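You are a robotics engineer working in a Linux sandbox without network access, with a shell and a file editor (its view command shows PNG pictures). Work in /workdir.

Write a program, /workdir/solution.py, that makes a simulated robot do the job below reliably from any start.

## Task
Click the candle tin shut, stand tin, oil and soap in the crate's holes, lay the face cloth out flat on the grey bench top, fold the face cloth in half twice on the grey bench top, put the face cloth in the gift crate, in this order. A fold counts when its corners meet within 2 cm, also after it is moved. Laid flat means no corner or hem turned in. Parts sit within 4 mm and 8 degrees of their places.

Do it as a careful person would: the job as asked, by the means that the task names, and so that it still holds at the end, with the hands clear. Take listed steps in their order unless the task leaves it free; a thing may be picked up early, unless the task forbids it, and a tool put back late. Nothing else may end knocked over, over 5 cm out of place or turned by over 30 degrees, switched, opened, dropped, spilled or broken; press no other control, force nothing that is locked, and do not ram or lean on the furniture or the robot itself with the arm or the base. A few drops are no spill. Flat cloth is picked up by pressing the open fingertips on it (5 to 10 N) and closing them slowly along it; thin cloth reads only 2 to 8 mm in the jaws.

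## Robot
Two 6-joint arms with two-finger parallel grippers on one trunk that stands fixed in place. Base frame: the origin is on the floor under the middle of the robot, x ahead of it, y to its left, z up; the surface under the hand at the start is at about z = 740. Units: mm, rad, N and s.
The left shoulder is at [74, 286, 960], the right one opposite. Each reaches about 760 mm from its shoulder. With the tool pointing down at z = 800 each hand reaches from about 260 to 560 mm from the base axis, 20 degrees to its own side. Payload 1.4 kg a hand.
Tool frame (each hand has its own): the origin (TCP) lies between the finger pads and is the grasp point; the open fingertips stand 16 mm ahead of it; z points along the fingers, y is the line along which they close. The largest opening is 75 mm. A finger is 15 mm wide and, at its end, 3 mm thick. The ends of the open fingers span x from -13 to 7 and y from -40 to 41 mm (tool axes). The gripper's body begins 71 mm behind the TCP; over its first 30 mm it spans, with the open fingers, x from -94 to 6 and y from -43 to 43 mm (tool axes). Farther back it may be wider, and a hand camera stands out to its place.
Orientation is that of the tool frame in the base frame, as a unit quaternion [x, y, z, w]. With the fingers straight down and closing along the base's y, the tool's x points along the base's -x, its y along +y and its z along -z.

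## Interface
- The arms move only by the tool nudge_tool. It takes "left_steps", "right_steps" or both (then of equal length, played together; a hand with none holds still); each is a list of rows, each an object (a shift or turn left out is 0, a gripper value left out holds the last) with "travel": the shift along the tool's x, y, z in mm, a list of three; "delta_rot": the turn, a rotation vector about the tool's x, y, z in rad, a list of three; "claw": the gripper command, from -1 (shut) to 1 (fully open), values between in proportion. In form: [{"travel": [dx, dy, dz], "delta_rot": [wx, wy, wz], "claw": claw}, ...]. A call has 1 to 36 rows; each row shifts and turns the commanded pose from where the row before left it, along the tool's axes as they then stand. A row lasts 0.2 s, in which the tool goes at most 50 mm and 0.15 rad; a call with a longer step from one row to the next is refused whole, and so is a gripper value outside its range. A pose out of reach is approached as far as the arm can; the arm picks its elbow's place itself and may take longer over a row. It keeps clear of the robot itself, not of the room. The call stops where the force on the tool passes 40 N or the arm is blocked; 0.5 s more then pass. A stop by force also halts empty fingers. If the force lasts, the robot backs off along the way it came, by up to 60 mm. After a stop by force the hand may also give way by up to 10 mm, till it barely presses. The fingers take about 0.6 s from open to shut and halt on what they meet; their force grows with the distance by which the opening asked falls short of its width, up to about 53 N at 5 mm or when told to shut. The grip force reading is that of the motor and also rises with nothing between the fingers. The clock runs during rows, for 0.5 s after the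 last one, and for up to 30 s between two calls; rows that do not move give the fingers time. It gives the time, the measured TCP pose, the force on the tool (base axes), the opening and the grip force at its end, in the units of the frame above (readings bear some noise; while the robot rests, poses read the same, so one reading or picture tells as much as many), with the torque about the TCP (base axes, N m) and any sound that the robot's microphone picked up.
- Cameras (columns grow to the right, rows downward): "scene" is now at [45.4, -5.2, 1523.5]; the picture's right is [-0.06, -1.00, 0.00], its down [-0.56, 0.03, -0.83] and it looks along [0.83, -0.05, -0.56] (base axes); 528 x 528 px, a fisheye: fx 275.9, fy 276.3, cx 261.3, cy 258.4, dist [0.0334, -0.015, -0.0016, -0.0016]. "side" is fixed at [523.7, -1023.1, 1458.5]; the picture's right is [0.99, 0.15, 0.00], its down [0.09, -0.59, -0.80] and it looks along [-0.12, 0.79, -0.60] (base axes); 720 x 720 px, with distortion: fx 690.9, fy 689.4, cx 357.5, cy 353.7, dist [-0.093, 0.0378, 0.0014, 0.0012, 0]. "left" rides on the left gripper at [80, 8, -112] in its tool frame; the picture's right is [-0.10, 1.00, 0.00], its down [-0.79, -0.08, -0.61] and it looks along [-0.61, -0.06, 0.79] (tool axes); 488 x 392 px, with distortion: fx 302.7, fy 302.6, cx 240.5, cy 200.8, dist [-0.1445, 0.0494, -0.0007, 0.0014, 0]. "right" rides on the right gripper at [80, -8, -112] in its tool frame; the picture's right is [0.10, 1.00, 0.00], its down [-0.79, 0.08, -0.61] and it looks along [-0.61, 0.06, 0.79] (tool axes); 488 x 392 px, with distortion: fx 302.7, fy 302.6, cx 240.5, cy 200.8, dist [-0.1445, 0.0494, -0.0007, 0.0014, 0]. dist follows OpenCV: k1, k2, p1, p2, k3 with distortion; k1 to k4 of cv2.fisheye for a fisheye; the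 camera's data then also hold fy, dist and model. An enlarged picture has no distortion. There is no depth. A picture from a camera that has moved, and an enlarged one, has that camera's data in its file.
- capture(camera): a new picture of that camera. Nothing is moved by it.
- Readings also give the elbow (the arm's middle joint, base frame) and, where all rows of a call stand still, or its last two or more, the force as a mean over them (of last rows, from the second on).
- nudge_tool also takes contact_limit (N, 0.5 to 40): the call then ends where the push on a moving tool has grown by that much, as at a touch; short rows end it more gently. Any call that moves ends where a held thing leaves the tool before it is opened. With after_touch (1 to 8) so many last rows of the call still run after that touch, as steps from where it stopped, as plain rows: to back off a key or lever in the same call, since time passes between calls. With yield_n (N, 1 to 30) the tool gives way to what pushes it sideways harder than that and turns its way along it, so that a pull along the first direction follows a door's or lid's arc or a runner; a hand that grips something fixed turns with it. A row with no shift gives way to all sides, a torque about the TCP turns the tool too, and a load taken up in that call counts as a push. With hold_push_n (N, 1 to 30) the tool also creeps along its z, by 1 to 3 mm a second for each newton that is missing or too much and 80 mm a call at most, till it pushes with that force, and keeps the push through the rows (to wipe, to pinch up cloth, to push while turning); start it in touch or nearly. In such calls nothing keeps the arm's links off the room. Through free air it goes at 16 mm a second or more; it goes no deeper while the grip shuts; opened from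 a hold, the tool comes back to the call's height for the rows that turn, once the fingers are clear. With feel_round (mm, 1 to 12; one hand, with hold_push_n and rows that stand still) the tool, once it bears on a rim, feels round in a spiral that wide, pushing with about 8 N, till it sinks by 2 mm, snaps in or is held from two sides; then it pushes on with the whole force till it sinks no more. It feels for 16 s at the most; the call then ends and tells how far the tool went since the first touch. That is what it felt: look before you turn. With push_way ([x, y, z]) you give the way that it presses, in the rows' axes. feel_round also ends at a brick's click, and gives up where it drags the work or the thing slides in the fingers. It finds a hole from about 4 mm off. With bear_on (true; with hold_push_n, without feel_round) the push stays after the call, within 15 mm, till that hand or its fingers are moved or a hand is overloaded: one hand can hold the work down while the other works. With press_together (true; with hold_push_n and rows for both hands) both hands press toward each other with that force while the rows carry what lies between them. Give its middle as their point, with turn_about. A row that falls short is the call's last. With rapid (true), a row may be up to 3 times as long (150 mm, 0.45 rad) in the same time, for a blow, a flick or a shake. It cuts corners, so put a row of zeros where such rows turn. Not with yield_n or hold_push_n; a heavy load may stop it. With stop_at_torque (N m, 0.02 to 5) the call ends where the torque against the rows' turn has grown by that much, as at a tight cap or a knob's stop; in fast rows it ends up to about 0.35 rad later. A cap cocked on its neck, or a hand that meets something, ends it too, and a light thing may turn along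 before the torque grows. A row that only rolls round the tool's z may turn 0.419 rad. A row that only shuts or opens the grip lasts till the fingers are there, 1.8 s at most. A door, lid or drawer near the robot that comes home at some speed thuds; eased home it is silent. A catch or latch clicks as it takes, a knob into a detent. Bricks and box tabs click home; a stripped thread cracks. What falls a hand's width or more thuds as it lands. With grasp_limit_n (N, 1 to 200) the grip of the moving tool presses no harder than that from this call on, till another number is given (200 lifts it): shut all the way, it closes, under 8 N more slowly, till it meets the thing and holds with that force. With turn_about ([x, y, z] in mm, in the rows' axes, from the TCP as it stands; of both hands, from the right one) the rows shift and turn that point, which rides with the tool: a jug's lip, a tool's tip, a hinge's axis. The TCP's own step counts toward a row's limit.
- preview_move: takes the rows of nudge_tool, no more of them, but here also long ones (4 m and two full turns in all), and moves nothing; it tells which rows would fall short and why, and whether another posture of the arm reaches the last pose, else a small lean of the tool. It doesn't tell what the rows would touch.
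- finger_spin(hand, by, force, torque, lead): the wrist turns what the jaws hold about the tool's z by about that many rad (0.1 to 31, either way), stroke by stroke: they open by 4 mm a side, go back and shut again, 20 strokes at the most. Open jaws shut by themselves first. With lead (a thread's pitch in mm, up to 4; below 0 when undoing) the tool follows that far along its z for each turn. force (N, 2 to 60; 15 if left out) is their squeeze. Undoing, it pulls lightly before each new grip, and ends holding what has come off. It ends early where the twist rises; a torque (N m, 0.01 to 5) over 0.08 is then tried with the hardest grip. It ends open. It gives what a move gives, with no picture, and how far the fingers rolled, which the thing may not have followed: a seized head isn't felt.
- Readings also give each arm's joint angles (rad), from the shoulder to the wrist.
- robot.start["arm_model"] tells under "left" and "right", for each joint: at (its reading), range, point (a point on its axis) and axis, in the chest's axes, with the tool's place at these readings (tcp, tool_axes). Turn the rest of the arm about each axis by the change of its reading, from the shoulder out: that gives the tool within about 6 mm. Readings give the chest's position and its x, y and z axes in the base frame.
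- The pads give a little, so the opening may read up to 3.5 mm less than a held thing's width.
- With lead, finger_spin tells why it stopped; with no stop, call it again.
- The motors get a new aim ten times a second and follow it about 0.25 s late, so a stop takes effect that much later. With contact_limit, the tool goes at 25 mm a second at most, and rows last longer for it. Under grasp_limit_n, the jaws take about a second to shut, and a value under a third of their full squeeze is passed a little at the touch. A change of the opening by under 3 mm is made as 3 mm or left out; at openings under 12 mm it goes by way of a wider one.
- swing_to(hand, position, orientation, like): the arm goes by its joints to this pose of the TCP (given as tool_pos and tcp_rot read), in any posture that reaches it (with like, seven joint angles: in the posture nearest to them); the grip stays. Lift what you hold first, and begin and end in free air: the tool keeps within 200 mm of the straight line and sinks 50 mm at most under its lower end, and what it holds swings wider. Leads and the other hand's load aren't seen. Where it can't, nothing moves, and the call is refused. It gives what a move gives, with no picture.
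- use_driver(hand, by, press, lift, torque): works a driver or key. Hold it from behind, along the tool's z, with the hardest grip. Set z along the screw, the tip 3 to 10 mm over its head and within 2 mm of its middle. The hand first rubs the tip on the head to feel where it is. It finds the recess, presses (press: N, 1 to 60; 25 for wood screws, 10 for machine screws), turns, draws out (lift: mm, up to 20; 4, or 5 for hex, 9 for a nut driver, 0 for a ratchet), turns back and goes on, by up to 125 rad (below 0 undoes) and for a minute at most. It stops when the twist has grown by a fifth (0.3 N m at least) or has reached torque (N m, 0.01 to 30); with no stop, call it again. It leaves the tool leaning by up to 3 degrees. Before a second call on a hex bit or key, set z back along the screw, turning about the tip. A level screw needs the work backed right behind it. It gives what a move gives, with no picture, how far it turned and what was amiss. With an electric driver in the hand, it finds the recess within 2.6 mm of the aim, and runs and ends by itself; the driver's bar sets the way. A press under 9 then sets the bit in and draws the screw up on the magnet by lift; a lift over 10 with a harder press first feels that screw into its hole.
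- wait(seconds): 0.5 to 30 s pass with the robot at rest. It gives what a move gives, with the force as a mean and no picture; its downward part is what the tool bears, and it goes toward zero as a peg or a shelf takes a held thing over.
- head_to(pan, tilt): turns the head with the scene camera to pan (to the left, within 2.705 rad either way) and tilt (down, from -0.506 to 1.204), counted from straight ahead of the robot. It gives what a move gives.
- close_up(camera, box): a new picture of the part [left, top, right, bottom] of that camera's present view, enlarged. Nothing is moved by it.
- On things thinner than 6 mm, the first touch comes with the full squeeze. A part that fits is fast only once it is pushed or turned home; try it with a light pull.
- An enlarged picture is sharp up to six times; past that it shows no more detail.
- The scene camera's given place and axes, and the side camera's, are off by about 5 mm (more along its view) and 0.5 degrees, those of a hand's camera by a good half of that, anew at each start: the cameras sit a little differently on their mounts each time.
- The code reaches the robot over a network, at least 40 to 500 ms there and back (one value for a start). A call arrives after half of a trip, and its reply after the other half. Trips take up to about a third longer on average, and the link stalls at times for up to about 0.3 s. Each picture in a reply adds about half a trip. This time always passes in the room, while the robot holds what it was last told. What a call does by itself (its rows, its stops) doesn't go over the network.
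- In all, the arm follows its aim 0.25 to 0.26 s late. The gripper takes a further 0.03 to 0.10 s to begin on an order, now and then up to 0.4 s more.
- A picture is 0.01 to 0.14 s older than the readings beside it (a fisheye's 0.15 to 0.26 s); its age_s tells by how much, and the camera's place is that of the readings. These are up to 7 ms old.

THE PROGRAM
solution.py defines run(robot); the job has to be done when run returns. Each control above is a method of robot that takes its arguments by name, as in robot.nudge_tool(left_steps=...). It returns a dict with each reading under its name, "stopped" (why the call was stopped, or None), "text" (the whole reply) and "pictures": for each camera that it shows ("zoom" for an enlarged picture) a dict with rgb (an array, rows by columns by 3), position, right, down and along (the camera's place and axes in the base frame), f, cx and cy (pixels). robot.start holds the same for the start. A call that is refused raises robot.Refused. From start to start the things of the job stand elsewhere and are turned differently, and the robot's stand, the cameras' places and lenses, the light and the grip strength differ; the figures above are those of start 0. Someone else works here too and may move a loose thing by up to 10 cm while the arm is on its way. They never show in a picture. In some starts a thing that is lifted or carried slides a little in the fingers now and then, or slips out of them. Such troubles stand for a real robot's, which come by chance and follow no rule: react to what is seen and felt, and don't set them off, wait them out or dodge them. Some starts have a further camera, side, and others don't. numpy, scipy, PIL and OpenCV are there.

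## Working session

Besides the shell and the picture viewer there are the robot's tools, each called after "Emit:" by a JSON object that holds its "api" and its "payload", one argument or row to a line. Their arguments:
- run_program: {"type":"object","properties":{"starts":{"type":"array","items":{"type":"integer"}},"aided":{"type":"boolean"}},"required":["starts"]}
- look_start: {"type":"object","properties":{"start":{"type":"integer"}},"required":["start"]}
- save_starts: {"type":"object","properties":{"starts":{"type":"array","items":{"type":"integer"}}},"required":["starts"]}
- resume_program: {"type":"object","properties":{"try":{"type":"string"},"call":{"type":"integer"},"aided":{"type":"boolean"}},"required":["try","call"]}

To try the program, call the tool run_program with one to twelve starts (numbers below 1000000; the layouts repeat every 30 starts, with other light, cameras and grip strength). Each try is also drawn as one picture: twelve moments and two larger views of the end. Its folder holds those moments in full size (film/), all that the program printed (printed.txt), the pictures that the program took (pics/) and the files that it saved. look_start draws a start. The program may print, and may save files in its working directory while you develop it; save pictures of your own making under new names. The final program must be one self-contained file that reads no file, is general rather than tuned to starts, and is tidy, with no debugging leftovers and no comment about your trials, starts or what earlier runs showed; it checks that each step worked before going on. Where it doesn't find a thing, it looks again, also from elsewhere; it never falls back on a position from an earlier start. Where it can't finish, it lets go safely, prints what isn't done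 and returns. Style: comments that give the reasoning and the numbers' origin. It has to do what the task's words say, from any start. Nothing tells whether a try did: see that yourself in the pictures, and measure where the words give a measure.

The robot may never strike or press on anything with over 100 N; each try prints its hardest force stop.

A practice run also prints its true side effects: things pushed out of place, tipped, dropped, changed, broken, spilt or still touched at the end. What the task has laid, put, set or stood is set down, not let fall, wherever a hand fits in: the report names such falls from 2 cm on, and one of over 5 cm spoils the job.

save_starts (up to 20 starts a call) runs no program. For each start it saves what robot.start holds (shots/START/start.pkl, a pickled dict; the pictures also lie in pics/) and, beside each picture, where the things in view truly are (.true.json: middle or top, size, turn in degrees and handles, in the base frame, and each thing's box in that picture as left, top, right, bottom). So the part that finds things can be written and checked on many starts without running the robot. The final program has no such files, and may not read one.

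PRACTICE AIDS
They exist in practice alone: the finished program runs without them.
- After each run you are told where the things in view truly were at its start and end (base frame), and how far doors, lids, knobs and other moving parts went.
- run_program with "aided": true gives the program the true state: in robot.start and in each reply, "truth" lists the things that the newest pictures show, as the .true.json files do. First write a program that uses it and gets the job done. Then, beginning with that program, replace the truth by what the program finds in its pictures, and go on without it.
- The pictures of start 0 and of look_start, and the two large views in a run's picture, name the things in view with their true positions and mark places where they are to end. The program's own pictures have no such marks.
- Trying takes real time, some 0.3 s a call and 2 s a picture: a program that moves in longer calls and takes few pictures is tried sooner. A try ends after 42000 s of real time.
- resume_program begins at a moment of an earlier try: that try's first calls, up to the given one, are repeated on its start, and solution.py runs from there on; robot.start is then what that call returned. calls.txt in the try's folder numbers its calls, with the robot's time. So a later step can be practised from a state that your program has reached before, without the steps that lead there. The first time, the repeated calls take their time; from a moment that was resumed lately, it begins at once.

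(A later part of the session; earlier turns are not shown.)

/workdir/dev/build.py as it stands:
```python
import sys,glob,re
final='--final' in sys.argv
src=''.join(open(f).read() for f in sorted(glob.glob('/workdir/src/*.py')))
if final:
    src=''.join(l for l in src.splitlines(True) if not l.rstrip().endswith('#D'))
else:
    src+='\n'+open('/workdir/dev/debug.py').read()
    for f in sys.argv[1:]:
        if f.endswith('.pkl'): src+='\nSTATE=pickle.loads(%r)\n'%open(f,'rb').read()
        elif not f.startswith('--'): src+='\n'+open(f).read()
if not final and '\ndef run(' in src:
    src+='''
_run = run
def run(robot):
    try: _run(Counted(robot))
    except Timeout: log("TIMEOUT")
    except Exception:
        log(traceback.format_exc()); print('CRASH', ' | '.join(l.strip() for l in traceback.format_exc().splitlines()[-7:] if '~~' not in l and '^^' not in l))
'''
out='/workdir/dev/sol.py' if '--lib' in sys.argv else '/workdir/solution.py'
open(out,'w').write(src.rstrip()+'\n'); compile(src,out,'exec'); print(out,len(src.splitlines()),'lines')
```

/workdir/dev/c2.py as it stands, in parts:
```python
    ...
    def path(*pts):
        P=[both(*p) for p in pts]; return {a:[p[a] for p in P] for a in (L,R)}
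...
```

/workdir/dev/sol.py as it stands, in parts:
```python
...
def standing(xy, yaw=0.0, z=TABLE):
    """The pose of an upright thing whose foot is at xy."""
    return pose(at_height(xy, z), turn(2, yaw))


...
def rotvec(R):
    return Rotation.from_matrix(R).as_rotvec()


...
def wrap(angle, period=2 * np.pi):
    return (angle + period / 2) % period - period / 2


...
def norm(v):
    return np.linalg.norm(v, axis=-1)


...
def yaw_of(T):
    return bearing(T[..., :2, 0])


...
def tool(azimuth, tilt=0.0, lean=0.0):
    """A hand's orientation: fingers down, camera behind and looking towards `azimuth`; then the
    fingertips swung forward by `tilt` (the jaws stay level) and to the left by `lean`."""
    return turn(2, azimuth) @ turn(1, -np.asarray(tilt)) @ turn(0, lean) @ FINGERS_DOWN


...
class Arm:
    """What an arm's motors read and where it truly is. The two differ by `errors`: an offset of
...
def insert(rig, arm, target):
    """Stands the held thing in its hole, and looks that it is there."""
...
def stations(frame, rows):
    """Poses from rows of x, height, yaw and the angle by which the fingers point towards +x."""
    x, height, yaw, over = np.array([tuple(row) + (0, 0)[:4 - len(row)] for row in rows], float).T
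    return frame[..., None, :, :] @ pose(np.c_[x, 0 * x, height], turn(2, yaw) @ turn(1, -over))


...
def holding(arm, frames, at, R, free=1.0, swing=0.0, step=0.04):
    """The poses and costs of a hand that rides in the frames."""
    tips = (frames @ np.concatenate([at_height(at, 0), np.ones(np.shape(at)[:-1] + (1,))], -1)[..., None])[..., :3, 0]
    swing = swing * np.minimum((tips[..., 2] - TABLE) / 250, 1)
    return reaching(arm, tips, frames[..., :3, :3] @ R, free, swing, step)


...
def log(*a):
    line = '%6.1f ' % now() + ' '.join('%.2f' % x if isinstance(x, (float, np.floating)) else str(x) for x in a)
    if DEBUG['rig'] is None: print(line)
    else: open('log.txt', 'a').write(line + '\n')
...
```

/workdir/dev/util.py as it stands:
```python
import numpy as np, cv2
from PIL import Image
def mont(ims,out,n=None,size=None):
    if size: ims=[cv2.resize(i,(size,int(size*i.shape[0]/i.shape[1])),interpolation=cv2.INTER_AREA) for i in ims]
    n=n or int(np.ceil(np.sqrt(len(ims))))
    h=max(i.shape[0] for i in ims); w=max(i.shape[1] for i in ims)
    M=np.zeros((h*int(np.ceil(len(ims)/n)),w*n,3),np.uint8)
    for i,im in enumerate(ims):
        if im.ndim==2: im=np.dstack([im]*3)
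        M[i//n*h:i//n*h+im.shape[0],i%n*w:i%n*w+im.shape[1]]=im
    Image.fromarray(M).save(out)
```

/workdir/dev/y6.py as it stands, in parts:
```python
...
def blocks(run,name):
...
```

```bash
cd /workdir && cat dev/g1.py dev/g2.py dev/g3.py dev/y6.py; python3 dev/g1.py 2>&1 | cut -c1-260 | head -80
```

```text
import sys; sys.path.insert(0,'dev')
from y6 import *
for b in blocks('035','st'):
    if 'after' not in b or 'laid' not in b: continue
    B,P,L,A=[b[k][1] for k in ('before','pinched','laid','after')]
    rel=lambda X:(X[:,:2]-X[3,:2])
    sp=lambda X:np.linalg.norm(X[:,None,:2]-X[:,:2],axis=-1).max()
    tp,tl=b['pinched'][2][0],b['laid'][2][0]
    print(b['run'],b['var'][5:9],'w%4.1f'%b['pinched'][0][0],'S %2.0f %2.0f %2.0f %2.0f'%(sp(B),sp(P),sp(L),sp(A)),'dP',(rel(P)-rel(B))[:3].ravel(),'dA',(rel(A)-rel(B))[:3].ravel(),'L4-tip P',P[3,:2]-tp[:2],'L',L[3]-tl,'zL',L[:,2],'zA',A[:,2])
import sys,glob,pickle; sys.path.insert(0,'dev')
from sol import *
from util import mont
ims=[]
for f in sorted(glob.glob('runs/%s_start*/dbg/*q_down.pkl'%sys.argv[1])):
    d=pickle.load(open(f,'rb'))
    if d['stack'][3]<742: continue
    n=int(f.split('/')[-1][:3]); g=f.replace('%03d_q_down'%n,'%03d_cloth'%(n-1))
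    c=pickle.load(open(g,'rb')); 
    v=View(dict(rgb=c['rgb'],f=c['f'],cx=c['cx'],cy=c['cy']),c['T'],c['bench'])
    C=d['C']; u,w=d['u'],d['w']; mid=apply(d['crate'],at_height(BAY[:2],0))
    g_=np.stack(np.meshgrid(np.arange(-125,125,.8),np.arange(125,-125,-.8)),-1)
    P=at_height(mid[:2]+g_[...,:1]*u+g_[...,1:]*w,765); px=v.pixels(P).astype(np.float32)
    im=cv2.remap(c['rgb'],px[...,0],px[...,1],cv2.INTER_LINEAR)
    ia,ib,ic,id_=d['idx']
    for k,i in enumerate([ic,ib,ia,id_]):
        q=(C[i,:2]-mid[:2]); p=(int((q@u+125)/.8),int((125-q@w)/.8)); cv2.putText(im,str(k+1),(p[0]-4,p[1]+4),0,.45,(0,0,255),1,cv2.LINE_AA)
    cv2.putText(im,'%s S%.0f %s'%(f.split('/')[1][9:],norm(C[:,None,:2]-C[:,:2]).max(),ints(d['extent'])),(3,305),0,.5,(255,255,0),1,cv2.LINE_AA); ims.append(im)
mont(ims,'dev/m1.png',7,270)
import sys; sys.path.insert(0,'dev')
from y6 import *
R=sys.argv[1]
print('F1: before-lengths, shift of lower L,R | res L,R | tips-lower at laid L,R | upper-tips after')
rows=[]
for b in blocks(R,'f1'):
    if 'after' not in b or 'laid' not in b: continue
    B,H,L,A=[b[k][1][:,:2] for k in ('before','hung','laid','after')]; t=b['laid'][2][:,:2]
    r=np.r_[A[0]-A[3],A[1]-A[2],A[3]-H[3],A[2]-H[2],A[0]-t[0],A[1]-t[1],t[0]-H[3],t[1]-H[2],np.linalg.norm(B[0]-B[1])-296,np.linalg.norm(B[2]-B[3])-296,np.linalg.norm(A[0]-A[1])-296]; rows.append(r)
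    print(b['run'],b['laid'][0],'res',r[:4],'lowmove',r[4:8],'land',r[8:12],'aim',r[12:16],'hems',r[16:])
print(np.mean(rows,0).round(1)); print(np.std(rows,0).round(1))
rows=[]
for b in blocks(R,'f2'):
    if 'after' not in b or 'laid' not in b: continue
    B,P,L,A=[b[k][1][:,:2] for k in ('before','pinched','laid','after')]; t=b['laid'][2][0,:2]; tp=b['pinched'][2][0,:2]
    r=np.r_[A[:2].mean(0)-B[:2].mean(0),A[2:].mean(0)-A[:2].mean(0),A[1]-A[0],A[2]-A[3],B[2]-B[3],A[2:].mean(0)-t,tp-B[2:].mean(0),t-B[:2].mean(0)]; rows.append(r)
    print(b['run'],b['laid'][0],'shift',r[:2],'miss',r[2:4],'L2-L1',r[4:6],'L3-L4',r[6:8],'was',r[8:10],'land',r[10:12],'grip',r[12:14],'aim',r[14:16])
np.set_printoptions(precision=1); print(np.mean(rows,0).round(1)); print(np.std(rows,0).round(1))
import re,ast,glob,sys,numpy as np
np.set_printoptions(precision=0,suppress=True,linewidth=200)
def blocks(run,name):
    out=[]
    for r in sorted(glob.glob('/workdir/runs/%s_start*'%run)):
        var=None
        for l in open(r+'/log.txt'):
            if 'VAR' in l: var=l[7:].strip()
            m=re.match(r'\s*(\S+)\s+T %s (\w+) (\[.*?\]) (\[\[.*?\]\]) ?(\[\[.*?\]\])?'%name,l)
            if m:
                if m[2]=='before': out.append({'run':r.split('start')[1],'var':var,'t':m[1]})
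                out[-1][m[2]]=[np.array(ast.literal_eval(x),float) if x else None for x in m.groups()[2:]]
    return out
if __name__=='__main__':
  for b in blocks(sys.argv[1],'f2'):
    if 'taut' not in b or 'after' not in b: continue
    B,T,L,A=[b[k][1][:,:2] for k in ('before','taut','laid','after')]; tips=b['laid'][2][0]; tt=b['taut'][2][0]
    print(b['run'],b['var'][-5:-1],'w',b['taut'][0],'within %.0f'%b['within'],'shove',T[0]-B[0],'later',A[0]-T[0],'L4-tips taut',T[3]-tt[:2],'after',A[3]-tips[:2],'L4-env',A[3]-A[:2].max(0),'L3-L4',B[2]-B[3],A[2]-A[3],'L2-L1',B[1]-B[0],A[1]-A[0])
38 0 0. w15.1 S 14 14 20 18 dP [ 1. -4. -1. -4.  0. -2.] dA [-18.  -7.  -2.  -5.   5.  -6.] L4-tip P [69. 66.] L [70. 62. 19.] zL [17. 22. 32. 40.] zA [ 3.  5. 15. 19.]
38 1 12 w15.7 S 17 17 26 30 dP [-1.  1. -1.  0. -1. -1.] dA [ -7. -12.  -1.  -3.   4.  -4.] L4-tip P [74. 59.] L [65. 68. -8.] zL [ 3.  5. 14. 17.] zA [ 3.  5. 13. 16.]
38 0 12 w15.1 S 14 14 38 41 dP [0. 3. 0. 2. 1. 3.] dA [  8. -33.  10. -29.   9. -11.] L4-tip P [77. 56.] L [85. 43. 10.] zL [13. 25. 25. 32.] zA [ 3.  6.  3. 14.]
39 0 12 w14.2 S 13 13 14 14 dP [ 2.  1.  1.  0.  1. -1.] dA [ 8. -5.  2. -3.  3. -7.] L4-tip P [75. 62.] L [64. 69. -4.] zL [ 3.  9. 15. 21.] zA [ 3.  9. 15. 22.]
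39 1 0. w16.9 S 14 15 15 14 dP [2. 3. 1. 2. 1. 2.] dA [-2.  0.  3.  0.  0.  2.] L4-tip P [69. 62.] L [58. 74. -6.] zL [ 4.  9. 16. 20.] zA [ 4.  9. 16. 20.]
39 2 0. w15.1 S 14 17 16 16 dP [4. 3. 3. 1. 3. 1.] dA [ 0.  0.  1.  0.  2. -2.] L4-tip P [60. 69.] L [57. 73. -4.] zL [ 3.  8. 17. 20.] zA [ 3.  8. 16. 20.]
41 0 0. w16.3 S 25 26 24 24 dP [-1.  2.  0. -1.  2.  1.] dA [ -2. -13. -11.   0.   6.  -9.] L4-tip P [75. 60.] L [75. 61.  1.] zL [ 3.  8. 12. 23.] zA [ 3.  9. 12. 23.]
41 1 12 w17.0 S 25 21 24 23 dP [-1.  6. -1.  6. -1.  6.] dA [ 0. 10.  8. -5.  0.  1.] L4-tip P [77. 62.] L [65. 71.  0.] zL [ 3. 10. 10. 21.] zA [ 3. 10. 10. 23.]
41 2 0. w17.4 S 23 18 16 19 dP [-2.  5. -3.  4. -2.  3.] dA [-3. -1. -5.  0.  0.  1.] L4-tip P [75. 63.] L [71. 66.  2.] zL [ 3. 10. 11. 22.] zA [ 3. 10. 11. 22.]
41 0 0. w14.1 S 26 25 26 27 dP [ 0.  2. -1.  1.  0.  1.] dA [-5. -6.  0. -3.  5. -9.] L4-tip P [73. 64.] L [71. 66. -4.] zL [ 3. 10. 16. 18.] zA [ 3.  9. 16. 18.]
41 1 12 w16.3 S 27 24 20 23 dP [ 0.  6. -2.  3. -2.  3.] dA [ 9.  3. -3. 10.  0.  2.] L4-tip P [70. 73.] L [63. 79.  1.] zL [ 3. 10. 20. 20.] zA [ 4. 10. 19. 20.]
41 2 0. w14.4 S 23 21 28 31 dP [ 0.  4. -1.  3.  0.  2.] dA [ 3.  0.  8. -7.  2. -3.] L4-tip P [68. 64.] L [62. 72.  1.] zL [ 4. 11. 20. 19.] zA [ 4. 10. 18. 19.]
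45 0 12 w15.0 S 20 18 39 28 dP [-2. -1. -2.  0. -1.  0.] dA [ -3. -19.  -1. -11.   5. -10.] L4-tip P [70. 68.] L [ 56.  72. -10.] zL [ 3. 10. 13. 16.] zA [ 3.  4. 11. 15.]
45 1 0. w16.9 S 28 22 25 23 dP [ 0.  8. -2.  2. -2.  3.] dA [-2. 10. -1.  1.  0.  0.] L4-tip P [73. 64.] L [61. 73. -8.] zL [ 3.  6. 15. 17.] zA [ 3.  6. 15. 18.]
45 2 12 w16.3 S 22 21 25 21 dP [0. 3. 1. 3. 0. 3.] dA [ 1. -2. -2.  4.  1.  1.] L4-tip P [67. 49.] L [56. 62. -9.] zL [ 3.  8. 14. 17.] zA [ 3.  7. 14. 18.]
45 0 12 w14.2 S  9 13  9  9 dP [2. 9. 2. 7. 1. 2.] dA [-1.  1.  1. -5.  1. -4.] L4-tip P [77. 57.] L [83. 46. -5.] zL [ 3.  8. 16. 20.] zA [ 3.  8. 15. 20.]
45 1 12 w19.2 S 10  9  8  9 dP [-2.  3. -3.  2. -1.  2.] dA [-5.  1. -4.  0.  1. -2.] L4-tip P [84. 54.] L [80. 58. -3.] zL [ 3.  7. 16. 20.] zA [ 3.  7. 15. 20.]
45 2 0. w14.8 S  9 11 16 16 dP [1. 6. 1. 5. 1. 6.] dA [ 0. 11.  4.  4.  4.  3.] L4-tip P [85. 53.] L [82. 59.  3.] zL [ 3. 10. 18. 23.] zA [ 3. 10. 17. 22.]
46 0 0. w15.1 S 19 18 23 25 dP [-1.  0. -2. -1. -1.  0.] dA [ -6.  -4.   1. -10.   4. -11.] L4-tip P [62. 77.] L [68. 73.  3.] zL [ 3.  9. 15. 25.] zA [ 3.  9. 15. 24.]
46 1 0. w16.9 S 24 20 33 32 dP [ 0.  4. -2.  4. -2.  3.] dA [ 9. -3.  8. -3.  3.  1.] L4-tip P [66. 66.] L [40. 78.  0.] zL [ 3.  9. 14. 23.] zA [ 3.  9. 13. 23.]
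46 0 0. w13.8 S 16 14 17 17 dP [-3.  2. -2.  1. -2.  1.] dA [-5. -3. -1. -5.  2. -6.] L4-tip P [66. 73.] L [67. 71.  1.] zL [ 3. 11. 17. 26.] zA [ 3. 11. 18. 25.]
46 1 12 w15.6 S 16 16 19 19 dP [2. 5. 0. 5. 1. 2.] dA [6. 2. 3. 2. 4. 2.] L4-tip P [69. 65.] L [60. 75.  4.] zL [ 3. 11. 18. 24.] zA [ 3. 11. 17. 25.]
46 2 0. w16.4 S 19 18 22 20 dP [ 0.  4. -2.  4. -1.  3.] dA [ 2. -2.  0.  1.  1. -2.] L4-tip P [66. 67.] L [50. 71.  1.] zL [ 3. 11. 17. 24.] zA [ 3. 11. 17. 25.]
46 0 0. w14.3 S 18 14 16 16 dP [-3.  1. -4.  1. -3.  0.] dA [-5.  1. -4. -4.  2. -7.] L4-tip P [67. 68.] L [72. 65. -4.] zL [ 3.  8. 13. 20.] zA [ 3.  7. 13. 21.]
48 0 0. w13.3 S 20 23 39 37 dP [ 3. -2.  2. -2.  1. -2.] dA [ -7. -27.  15.  -9.   6.  -7.] L4-tip P [71. 64.] L [51. 78.  5.] zL [ 3. 19. 24. 27.] zA [ 3. 12. 19. 25.]
48 0 12 w14.4 S 23 23 37 45 dP [ 1.  0.  0.  1.  1. -1.] dA [-31. -31. -20. -10.   4.  -4.] L4-tip P [69. 59.] L [ 68.  56. -13.] zL [ 3.  3.  8. 15.] zA [ 3.  3.  7. 12.]
53 0 12 w15.1 S 16 15 32 32 dP [ 0. -1. -1. -2. -1. -1.] dA [ -7. -27.   3. -13.   7.  -6.] L4-tip P [75. 63.] L [54. 74.  4.] zL [ 3. 12. 25. 27.] zA [ 3.  6. 20. 26.]
53 0 0. w13.7 S 15 15 21 18 dP [ 0.  0.  0. -1.  1.  0.] dA [-6. -3.  3. -5.  7. -6.] L4-tip P [69. 61.] L [66. 68. -2.] zL [ 3. 12. 18. 23.] zA [ 3. 12. 18. 22.]
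53 1 12 w16.6 S 18 18 19 19 dP [-3.  3. -3.  1. -3.  0.] dA [10. -7. -3.  0.  2. -3.] L4-tip P [74. 59.] L [60. 71. -3.] zL [ 3. 12. 19. 21.] zA [ 3. 11. 18. 22.]
53 2 12 w15.8 S 20 19 51 54 dP [ 0.  2.  1.  2. -1.  0.] dA [-42.  -6.   5.   1.   1.  -1.] L4-tip P [68. 65.] L [ 48.  78. -10.] zL [ 3.  6. 14. 16.] zA [ 3.  6. 14. 15.]
57 0 12 w14.2 S 14 14 28 28 dP [-1.  1.  0.  1. -1.  0.] dA [ 14.  -5.  11. -10.   4.  -4.] L4-tip P [70. 64.] L [56. 69. -8.] zL [ 6. 12. 16. 20.] zA [ 5. 23. 25. 25.]
65 0 0. w14.3 S 11 21 14 16 dP [-1. 15. -2. 14.  1. 15.] dA [ 7.  7.  2. -5.  7. -3.] L4-tip P [90. 44.] L [85. 49.  1.] zL [ 3.  9. 14. 23.] zA [ 3.  8. 13. 22.]
65 1 12 w17.0 S 16 18 23 24 dP [ 2. 10.  1.  7.  1.  5.] dA [  1.  -6.   9. -10.   3.  -4.] L4-tip P [82. 47.] L [82. 49. -5.] zL [ 3.  7. 12. 21.] zA [ 3.  7. 10. 21.]
```

```bash
cd /workdir && grep -n "VAR3" -A12 runs/035_start48/log.txt | cut -c1-250 | head -40; ls runs/035_start48; head -c 600 runs/035_start48/calls.txt; cat runs/035_start48/dbg/../printed.txt | head
```

```text
147: 478.2 VAR3 0 0.00
148- 478.2 carry [('right', [90.0, 29.0])] [464.  132.8 752. ] [-87.5   0. ] -> [ 668.2 -105.8  745. ] [-135.    0.] 0.69 rows 36
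149- 478.2   T st before [48.5] [[102, 72, -9], [106, 66, 3], [99, 75, 5], [86, 69, 13]] [[613, -395, 231]]
150- 486.4   T st down [75.1] [[102, 72, -9], [106, 66, 3], [99, 75, 5], [86, 69, 13]] [[0, -2, 20]]
151- 491.7 pinch 0 75.00 right [463.5 132.3 767.6] [ 1.7 36.   0.2] off [ 8.9 -0.1 -0.6] w 13.30 [-0.4  0.5 11.2]
152- 491.7   T st pinched [13.3] [[91, 74, -9], [94, 68, 1], [86, 77, 6], [72, 73, 16]] [[1, 9, 3]]
153- 500.5   T st laid [12.6] [[66, 56, 3], [90, 59, 19], [73, 73, 24], [54, 75, 27]] [[3, -3, 22]]
154- 510.6   T st opened [72.9] [[334, 185, -4], [357, 174, 5], [355, 194, 15], [343, 208, 21]] [[237, 208, 20]]
155- 518.1 CLOTH area 0.22 sides [138. 139. 132. 144.] true 0.24 [29. 33. 20. 20.] 792.00
156- 518.1 extent [153.3 157.8] 0.22
157- 518.1   T st after [73.3] [[65, 58, 3], [91, 70, 12], [75, 81, 19], [56, 82, 25]] RES [[25, 11], [10, 23], [-9, 23]] SPREAD 37
158- 518.1 look down right 31.52
159- 525.1 CHANCE 0.01 [[12, -1], [24, -4], [11, 0], [0, 0]] env [31, 2]
--
211: 767.9 VAR3 0 12.00
212- 767.9 carry [('right', [90.0, 40.0])] [457.1 137.7 752. ] [-84.9   0. ] -> [ 668.5 -105.7  745. ] [-135.1    0. ] 0.69 rows 36
213- 767.9   T st before [47.7] [[101, 68, -7], [108, 71, 0], [96, 74, 7], [85, 70, 10]] [[601, -416, 229]]
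214- 776.3   T st down [74.7] [[102, 68, -7], [108, 71, 0], [96, 74, 6], [85, 70, 10]] [[4, -1, 20]]
215- 782.2 pinch 0 75.00 right [460.9 136.1 768.3] [ 2.1 44.1  1.6] off [15.  -0.8  1. ] w 14.40 [0.1 0.6 9.2]
216- 782.2   T st pinched [14.4] [[88, 72, -7], [94, 76, 0], [83, 77, 7], [71, 74, 13]] [[2, 15, 5]]
217- 791.0   T st laid [13.3] [[40, 39, 3], [59, 56, 3], [71, 60, 8], [60, 58, 15]] [[-8, 2, 28]]
218- 800.9   T st opened [74.4] [[319, 187, -4], [346, 188, -4], [360, 185, 0], [349, 192, 7]] [[253, 209, 22]]
219- 808.5 CLOTH area 0.21 sides [125. 141. 134. 144.] true 0.23 [37. 30. 16. 16.] 788.00
220- 808.5 extent [138.3 163.4] 0.21
221- 808.5   T st after [74.7] [[43, 43, 3], [61, 67, 3], [73, 76, 7], [58, 76, 12]] RES [[18, 24], [30, 33], [15, 33]] SPREAD 45
222- 808.5 look down right 31.52
223- 815.4 CHANCE 0.96 [[11, -3], [11, -2], [9, -5], [0, 0]] env [13, 1]
calls.txt
dbg
film
film.png
log.txt
pics
printed.txt
solution.py
state_cal.pkl
state_filled.pkl
state_flat0.pkl
state_flat1.pkl
state_half0.pkl
state_half1.pkl
state_quarter0.pkl
state_quarter1.pkl
1 1.9 s swing_to
2 3.4 s swing_to
3 4.7 s head_to
4 5.9 s wait
5 6.1 s capture
6 6.6 s capture
7 7.1 s close_up
8 12.6 s nudge_tool
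9 12.8 s capture
10 13.1 s close_up
11 16.4 s nudge_tool
12 16.5 s capture
13 16.9 s close_up
14 19.4 s nudge_tool
15 19.6 s capture
16 19.9 s close_up
17 22.3 s nudge_tool
18 22.5 s capture
19 22.8 s close_up
20 25.1 s nudge_tool
21 25.3 s capture
22 25.6 s close_up
23 29.6 s nudge_tool
24 33.4 s nudge_tool
25 33.5 s capture
26 33.9 s close_up
27 37.5 s nudge_tool
28 37.7 s capture
29 38.0 s close_up
30 41.4 s nudge_tool
31 41.5 s capture
32 41.9 s close_up
33 45done 872.3 4610
```

```bash
cd /workdir && cat > dev/g4.py <<'EOF'
import sys,re,glob; sys.path.insert(0,'dev')
from sol import *
from y6 import blocks
import sol
R_=sys.argv[1]
B=[b for b in blocks(R_,'st')]
car={}
for r in sorted(glob.glob('runs/%s_start*'%R_)):
    L=open(r+'/log.txt').read().split('\n')
    for i,l in enumerate(L):
        if 'T st before' in l: car[(r.split('start')[1],l.split()[0])]=L[i-1]
class A:
    def __init__(s,side): s.side=side; s.errors=np.zeros(15)
    joints=Arm.joints; slack=Arm.slack
rel=lambda X:(X[:,:2]-X[3,:2])
for b in B:
    if 'after' not in b or 'laid' not in b: continue
    l=car[(b['run'],b['t'])]
    n=[float(x) for x in re.findall(r'-?\d+\.?\d*',l)]
    arm=A(1 if 'left' in l else -1); R=tool(*np.radians(n[1:3]))
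    st=standing(n[3:5],np.radians(n[6]),n[5]); si=standing(n[8:10],np.radians(n[11]),n[10])
    out=[]
    for F,rows,fr in ((st,[(0,0)],0.),(si,[(85,75)],1.),(si,[(0,20)],1.)):
        T,c=holding(arm,stations(F,rows),np.zeros(2),R,fr); out.append((inv(F)@T[0])[:3,:3])
    rv=[np.degrees(rotvec(o@out[0].T)).round() for o in out[1:]]
    Bf,P,Ld,Af=[b[k][1] for k in ('before','pinched','laid','after')]
    sp=lambda X:np.linalg.norm(X[:,None,:2]-X[:,:2],axis=-1).max()
    print(b['run'],b['var'][5:9],arm.side,n[1:3],'yaw %4.0f'%np.degrees(wrap(yaw_of(si)-yaw_of(st))),'rot',rv[0],rv[1],'S %2.0f %2.0f'%(sp(Bf),sp(Af)),'dA',(rel(Af)-rel(Bf))[:3].ravel(),'z',Bf[:,2]+12,'tipP',b['pinched'][2][0],'rel0',rel(Bf)[:3].ravel())
EOF
python3 dev/build.py --lib; python3 dev/g4.py 035 | sed 's/\. */ /g'
```

```text
/workdir/dev/sol.py 2816 lines
38 0 0 -1 [90 0, 29 0] yaw   29 rot [ 7 -6 0 ] [-0 -0 0 ] S 14 18 dA [-18 -7 -2 -5 5 -6 ] z [ 4 10 19 23 ] tipP [ 0 13 3 ] rel0 [13 3 14 1 8 6 ]
38 1 12 -1 [90 0, 29 0] yaw    0 rot [ 7 -6 -0 ] [0 0 0 ] S 17 30 dA [ -7 -12 -1 -3 4 -4 ] z [ 3 5 15 19 ] tipP [16 10 -2 ] rel0 [-5 -3 12 -3 12 0 ]
38 0 12 -1 [90 0, 40 0] yaw   45 rot [ 2 -1 0 ] [ 0 -0 0 ] S 14 41 dA [  8 -33 10 -29 9 -11 ] z [ 3 9 13 25 ] tipP [-2 14 3 ] rel0 [ 8 -3 12 -6 2 4 ]
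39 0 12 -1 [90 0, 14 0] yaw  -12 rot [ 0 0 -0 ] [ 0 0 -0 ] S 13 14 dA [ 8 -5 2 -3 3 -7 ] z [ 3 10 16 24 ] tipP [-1 4 -1 ] rel0 [ 1 6 7 -2 11 7 ]
39 1 0 -1 [90 0, 0 0] yaw    0 rot [0 0 0 ] [0 0 0 ] S 14 14 dA [-2 0 3 0 0 2 ] z [ 3 9 15 22 ] tipP [11 1 -4 ] rel0 [ 9 1 9 -5 14 0 ]
39 2 0 -1 [90 0, 0 0] yaw    0 rot [0 0 0 ] [0 0 0 ] S 14 16 dA [ 0 0 1 0 2 -2 ] z [ 4 9 16 20 ] tipP [17 -1 -2 ] rel0 [ 7 1 12 -5 14 1 ]
41 0 0 -1 [90 0, 14 0] yaw   23 rot [0 0 0 ] [0 0 0 ] S 25 24 dA [ -2 -13 -11 0 6 -9 ] z [ 3 13 10 25 ] tipP [0 2 3 ] rel0 [ 15 -7 21 -10 6 10 ]
41 1 12 -1 [90 0, 0 0] yaw    0 rot [0 0 0 ] [0 0 0 ] S 25 23 dA [ 0 10 8 -5 0 1 ] z [ 3 9 12 23 ] tipP [10 1 -4 ] rel0 [ 13 -21 9 -10 12 0 ]
41 2 0 -1 [90 0, 0 0] yaw    0 rot [0 0 0 ] [0 0 0 ] S 23 19 dA [-3 -1 -5 0 0 1 ] z [ 3 10 10 23 ] tipP [14 2 -4 ] rel0 [ 14 -11 18 -14 12 2 ]
41 0 0 -1 [90 0, 14 0] yaw   25 rot [-0 0 0 ] [-0 0 0 ] S 26 27 dA [-5 -6 0 -3 5 -9 ] z [ 3 8 13 20 ] tipP [0 2 3 ] rel0 [16 -8 25 -6 13 7 ]
41 1 12 -1 [90 0, 0 0] yaw    0 rot [0 0 0 ] [0 0 0 ] S 27 23 dA [ 9 3 -3 10 0 2 ] z [ 3 9 16 18 ] tipP [13 -1 -3 ] rel0 [ 11 -14 25 -9 18 -2 ]
41 2 0 -1 [90 0, 0 0] yaw    0 rot [0 0 0 ] [0 0 0 ] S 23 31 dA [ 3 0 8 -7 2 -3 ] z [ 4 10 19 20 ] tipP [12 1 -3 ] rel0 [ 20 -11 22 1 18 0 ]
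45 0 12 -1 [90 0, 14 0] yaw   -6 rot [-0 0 0 ] [-0 0 0 ] S 20 28 dA [ -3 -19 -1 -11 5 -10 ] z [ 3 11 15 20 ] tipP [-1 4 0 ] rel0 [12 -8 20 -3 9 9 ]
45 1 0 -1 [90 0, 14 0] yaw    0 rot [0 0 0 ] [ 0 -0 0 ] S 28 23 dA [-2 10 -1 1 0 0 ] z [ 3 4 11 15 ] tipP [11 1 -4 ] rel0 [  9 -27 20 -14 15 -1 ]
45 2 12 -1 [90 0, 14 0] yaw    0 rot [-2 0 -0 ] [-2 0 -0 ] S 22 21 dA [ 1 -2 -2 4 1 1 ] z [ 3 6 15 18 ] tipP [14 -3 -4 ] rel0 [  7 -17 18 -13 14 -1 ]
45 0 12 -1 [90 0, 14 0] yaw   26 rot [-9 0 0 ] [-9 0 0 ] S  9  9 dA [-1 1 1 -5 1 -4 ] z [ 3 8 16 21 ] tipP [-2 1 3 ] rel0 [ 0 2 5 4 -3 7 ]
45 1 12 -1 [90 0, 14 0] yaw    0 rot [0 0 0 ] [ 0 -0 0 ] S 10  9 dA [-5 1 -4 0 1 -2 ] z [ 3 8 15 20 ] tipP [10 1 -4 ] rel0 [ 0 3 7 -1 -2 4 ]
45 2 0 -1 [90 0, 14 0] yaw    0 rot [0 0 0 ] [ 0 -0 0 ] S  9 16 dA [ 0 11 4 4 4 3 ] z [ 3 7 15 20 ] tipP [13 3 -4 ] rel0 [-5 4 3 0 -1 3 ]
46 0 0 -1 [90 0, 14 0] yaw   34 rot [ 0 0 -0 ] [ 0 0 -0 ] S 19 25 dA [ -6 -4 1 -10 4 -11 ] z [ 3 11 16 26 ] tipP [ 1 -1 1 ] rel0 [ 15 -12 18 -6 15 -3 ]
46 1 0 -1 [90 0, 0 0] yaw  -90 rot [ 0 -0 0 ] [ 0 -0 0 ] S 24 32 dA [ 9 -3 8 -3 3 1 ] z [ 3 9 15 24 ] tipP [14 1 -4 ] rel0 [  9 -15 19 -15 19 -13 ]
46 0 0 -1 [90 0, 14 0] yaw   26 rot [ 0 -0 -0 ] [ 0 -0 -0 ] S 16 17 dA [-5 -3 -1 -5 2 -6 ] z [ 3 11 15 26 ] tipP [-3 5 1 ] rel0 [ 13 -10 15 -5 13 3 ]
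46 1 12 -1 [90 0, 0 0] yaw    0 rot [0 0 0 ] [0 0 0 ] S 16 19 dA [6 2 3 2 4 2 ] z [ 3 11 18 25 ] tipP [14 -1 -4 ] rel0 [  7 -13 13 -10 15 -3 ]
46 2 0 -1 [90 0, 0 0] yaw  -90 rot [ 0 -0 0 ] [ 0 -0 0 ] S 19 20 dA [ 2 -2 0 1 1 -2 ] z [ 3 11 17 25 ] tipP [15 -1 -4 ] rel0 [ 13 -11 16 -8 19 -2 ]
46 0 0 -1 [90 0, 14 0] yaw   32 rot [-0 -0 -0 ] [-0 -0 -0 ] S 18 16 dA [-5 1 -4 -4 2 -7 ] z [ 3 8 15 23 ] tipP [0 2 0 ] rel0 [13 -6 18 -4 13 3 ]
48 0 0 -1 [90 0, 29 0] yaw  -48 rot [-1 2 0 ] [ 6 16 0 ] S 20 37 dA [ -7 -27 15 -9 6 -7 ] z [ 3 15 17 25 ] tipP [1 9 3 ] rel0 [16 3 20 -3 13 6 ]
48 0 12 -1 [90 0, 40 0] yaw  -50 rot [-0 0 0 ] [ 6 12 0 ] S 23 45 dA [-31 -31 -20 -10 4 -4 ] z [ 5 12 19 22 ] tipP [ 2 15 5 ] rel0 [16 -2 23 1 11 4 ]
53 0 12 -1 [90 0, 14 0] yaw   13 rot [ 12 -10 -0 ] [ 2 -1 -0 ] S 16 32 dA [ -7 -27 3 -13 7 -6 ] z [ 3 9 14 21 ] tipP [-1 7 -1 ] rel0 [10 -4 16 3 9 4 ]
53 0 0 -1 [90 0, 29 0] yaw   26 rot [ 4 -3 -0 ] [-0 -0 0 ] S 15 18 dA [-6 -3 3 -5 7 -6 ] z [ 3 13 19 22 ] tipP [-5 13 2 ] rel0 [ 7 -2 15 1 10 8 ]
53 1 12 -1 [90 0, 29 0] yaw    0 rot [ 4 -3 -0 ] [0 0 0 ] S 18 19 dA [10 -7 -3 0 2 -3 ] z [ 3 12 18 22 ] tipP [18 7 -4 ] rel0 [ 0 -4 18 -3 17 3 ]
53 2 12 -1 [90 0, 14 0] yaw    0 rot [ 12 -10 -0 ] [ 2 -1 0 ] S 20 54 dA [-42 -6 5 1 1 -1 ] z [ 3 11 18 22 ] tipP [17 4 -5 ] rel0 [ 11 -10 15 -2 20 0 ]
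57 0 12 -1 [90 0, 14 0] yaw   55 rot [ 19 -20 -1 ] [  9 -10 -1 ] S 14 28 dA [ 14 -5 11 -10 4 -4 ] z [ 3 10 17 21 ] tipP [-1 4 2 ] rel0 [ 9 -5 14 -3 10 -1 ]
65 0 0 -1 [90 0, 14 0] yaw  -11 rot [0 0 0 ] [0 0 0 ] S 11 16 dA [ 7 7 2 -5 7 -3 ] z [ 3 7 10 25 ] tipP [0 3 2 ] rel0 [-7 -1 2 -4 -2 6 ]
65 1 12 -1 [90 0, 14 0] yaw    0 rot [0 0 0 ] [ 0 -0 0 ] S 16 24 dA [  1 -6 9 -10 3 -4 ] z [ 3 8 13 22 ] tipP [4 4 0 ] rel0 [  0 5 4 -10 4 2 ]
```

```bash
cd /workdir && grep -n "stop:\|trouble" runs/035_start65/log.txt | cut -c1-260 | head; grep -n "stop:\|trouble" runs/035_start49/log.txt | cut -c1-260 | head -12; grep -n "stop:" -B6 -A6 runs/035_start31/log.txt | cut -c1-280 | head -60; grep -rn "preview" dev/*.py | head -5
```

```text
33:  64.9    stop:  ['right hand out of reach, approached as far as the arm can'] 507.75726725926916
34:  65.8    stop:  ['right hand out of reach, approached as far as the arm can'] 510.19864368739366
35:  66.8 trouble the fingers met something on their way to the lid
39:  75.2    stop:  ['right hand out of reach, approached as far as the arm can'] 505.1091571145979
40:  76.2    stop:  ['right hand out of reach, approached as far as the arm can'] 508.19032696451325
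41:  77.1 trouble the fingers met something on their way to the lid
49: 130.7    stop:  ['right hand out of reach, approached as far as the arm can'] 506.92566053920734
50: 131.6    stop:  ['right hand out of reach, approached as far as the arm can'] 509.4349730602046
51: 132.6 trouble the fingers met something on their way to the lid
55: 141.2    stop:  ['right hand out of reach, approached as far as the arm can'] 506.6660658179884
95: 262.9 trouble the crate cannot be slid to a better place
101: 297.4    stop:  ['left hand out of reach, approached as far as the arm can'] 515.6525517283051
102: 298.5    stop:  ['left hand out of reach, approached as far as the arm can'] 515.7187132982338
103: 299.4    stop:  ['left hand out of reach, approached as far as the arm can'] 515.643589911254
104: 300.3    stop:  ['left hand out of reach, approached as far as the arm can'] 515.643589911254
105: 303.6 trouble the cloth could not be carried on
108: 308.5 trouble the crate cannot be slid to a better place
114: 345.6    stop:  ['left hand out of reach, approached as far as the arm can'] 515.4132452479921
115: 346.5    stop:  ['left hand out of reach, approached as far as the arm can'] 515.5518217652117
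116: 347.4    stop:  ['left hand out of reach, approached as far as the arm can'] 515.5518217652117
117: 348.3    stop:  ['left hand out of reach, approached as far as the arm can'] 515.5518217652117
118: 370.8 trouble the cloth could not be carried on
107- 249.3 pinch 0 36.00 right [441.2 -98.  756.9] [-3.5 -0.5  0. ] off [2.3 1.8 0.9] w 4.00 [0.3 0.2 8.9]
108- 274.9 CLOTH area 0.51 sides [ 48. 402.   7. 384.] true 0.51 [207. 240. 256. 282.] 775.00
109- 274.9 hem [608.6  36.6] [391.5 210.5] -0.58 True
110- 274.9 carry [('right', [180.0, 0.0]), ('left', [180.0, 0.0])] [493.9 107.8 740. ] [-129.2    0. ] -> [634.3  85.1 740. ] [-178.4    0. ] 3.60 rows 49
111- 289.7 pinch 0 33.00 right [561.6  54.1 684.5] [42.7 33.8 21.7] off [-18.9  28.7 -70.8] w 3.50 [ 6.3  1.8 -0.9]
112- 289.7 pinch 0 33.00 left [409.2 173.9 757.1] [50.7 -0.1 -1.6] off [ 4.3 -6.6  1.1] w 4.80 [1.9 0.4 4.7]
113: 290.8    stop: stopped in row 3 (right hand): the force on the tool passed its limit at 45 N (the reading [] 23.851357489598655
114: 292.2    stop: stopped in row 3 (right hand): the arm was blocked; the commanded pose is now the measured ['right hand out of reach, approached as far as the arm can'] 105.18037623650173
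115: 293.7    stop: stopped in row 3 (right hand): the arm was blocked; the commanded pose is now the measured ['right hand out of reach, approached as far as the arm can'] 95.55143271838261
116: 294.7    stop:  ['right hand out of reach, approached as far as the arm can'] 90.35192320561424
117: 297.9    stop:  ['right hand out of reach, approached as far as the arm can'] 61.30144863517663
118- 297.9 trouble the cloth could not be carried on
119: 303.7    stop: stopped in row 23 (right hand): the arm was blocked; the commanded pose is now the measure [] 569.109831107892
120- 303.7 trouble an arm was stopped on its way
121: 304.5    stop:  ['right hand out of reach, approached as far as the arm can'] 568.8427912605748
122- 304.5 trouble an arm was stopped on its way
123: 305.3    stop:  ['right hand out of reach, approached as far as the arm can'] 568.9409729337036
124- 305.3 trouble an arm was stopped on its way
125: 306.1    stop:  ['right hand out of reach, approached as far as the arm can'] 568.3360449998013
126- 306.1 trouble an arm was stopped on its way
127: 306.9    stop:  ['right hand out of reach, approached as far as the arm can'] 568.2177008753339
128- 306.9 trouble an arm was stopped on its way
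129: 307.7    stop:  ['right hand out of reach, approached as far as the arm can'] 568.2177008753339
130- 307.7 trouble an arm was stopped on its way
131: 309.9    stop:  ['right hand out of reach, approached as far as the arm can'] 567.9738179975882
132- 309.9 trouble an arm was stopped on its way
133: 310.7    stop:  ['right hand out of reach, approached as far as the arm can'] 568.0157586820266
134- 310.7 trouble an arm was stopped on its way
135: 311.5    stop:  ['right hand out of reach, approached as far as the arm can'] 568.0157586820266
136- 311.5 trouble an arm was stopped on its way
137: 312.3    stop:  ['right hand out of reach, approached as far as the arm can'] 567.6515174734901
138- 312.3 trouble an arm was stopped on its way
139: 313.1    stop:  ['right hand out of reach, approached as far as the arm can'] 567.6515174734901
140- 313.1 trouble an arm was stopped on its way
141: 313.9    stop:  ['right hand out of reach, approached as far as the arm can'] 568.4253448578752
142- 313.9 trouble an arm was stopped on its way
143: 316.5    stop:  ['right hand out of reach, approached as far as the arm can'] 568.3438129028341
144- 316.5 trouble an arm was stopped on its way
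145: 317.3    stop:  ['right hand out of reach, approached as far as the arm can'] 567.6512362574331
146- 317.3 trouble an arm was stopped on its way
147: 318.1    stop:  ['right hand out of reach, approached as far as the arm can'] 567.6512362574331
148- 318.1 trouble an arm was stopped on its way
149: 318.9    stop:  ['right hand out of reach, approached as far as the arm can'] 567.6512362574331
150- 318.9 trouble an arm was stopped on its way
151: 319.7    stop:  ['right hand out of reach, approached as far as the arm can'] 568.379741478452
152- 319.7 trouble an arm was stopped on its way
153: 320.5    stop:  ['right hand out of reach, approached as far as the arm can'] 567.8578022929618
154- 320.5 trouble an arm was stopped on its way
155: 322.5    stop:  ['right hand out of reach, approached as far as the arm can'] 567.9749055123912
156- 322.5 trouble an arm was stopped on its way
157: 323.3    stop:  ['right hand out of reach, approached as far as the arm can'] 567.9749055123912
158- 323.3 trouble an arm was stopped on its way
159: 324.1    stop:  ['right hand out of reach, approached as far as the arm can'] 567.9749055123912
160- 324.1 trouble an arm was stopped on its way
161: 324.9    stop:  ['right hand out of reach, approached as far as the arm can'] 567.8772309308263
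162- 324.9 trouble an arm was stopped on its way
163: 325.7    stop:  ['right hand out of reach, approached as far as the arm can'] 567.8772309308263
164- 325.7 trouble an arm was stopped on its way
165: 326.5    stop:  ['right hand out of reach, approached as far as the arm can'] 567.8772309308263
166- 326.5 trouble an arm was stopped on its way
```

```bash
cd /workdir && sed -n 180,200p runs/035_start31/calls.txt; ls runs/035_start31/film; ls runs/035_start31/pics | tail -8; tail -3 runs/035_start31/calls.txt
```

```text
180 243.9 s nudge_tool
181 245.4 s nudge_tool
182 249.3 s nudge_tool
183 250.9 s nudge_tool
184 258.6 s nudge_tool
185 265.0 s nudge_tool
186 268.6 s nudge_tool
187 273.9 s nudge_tool
188 274.9 s wait
189 275.0 s capture
190 275.2 s close_up
191 280.9 s nudge_tool
192 282.7 s nudge_tool
193 286.0 s nudge_tool
194 288.9 s nudge_tool
195 289.7 s nudge_tool
196 290.8 s nudge_tool
197 292.2 s nudge_tool
198 293.7 s nudge_tool
199 294.7 s nudge_tool
200 297.9 s nudge_tool
00_0s.png
01_12s.png
02_40s.png
03_56s.png
04_81s.png
05_103s.png
06_132s.png
07_161s.png
08_201s.png
09_233s.png
10_275s.png
11_328s.png
204_scene.json
204_scene.png
205_zoom.json
205_zoom.png
217_scene.json
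217_scene.png
218_zoom.json
218_zoom.png
224 326.5 s nudge_tool
225 327.3 s nudge_tool
226 328.1 s nudge_tool
```

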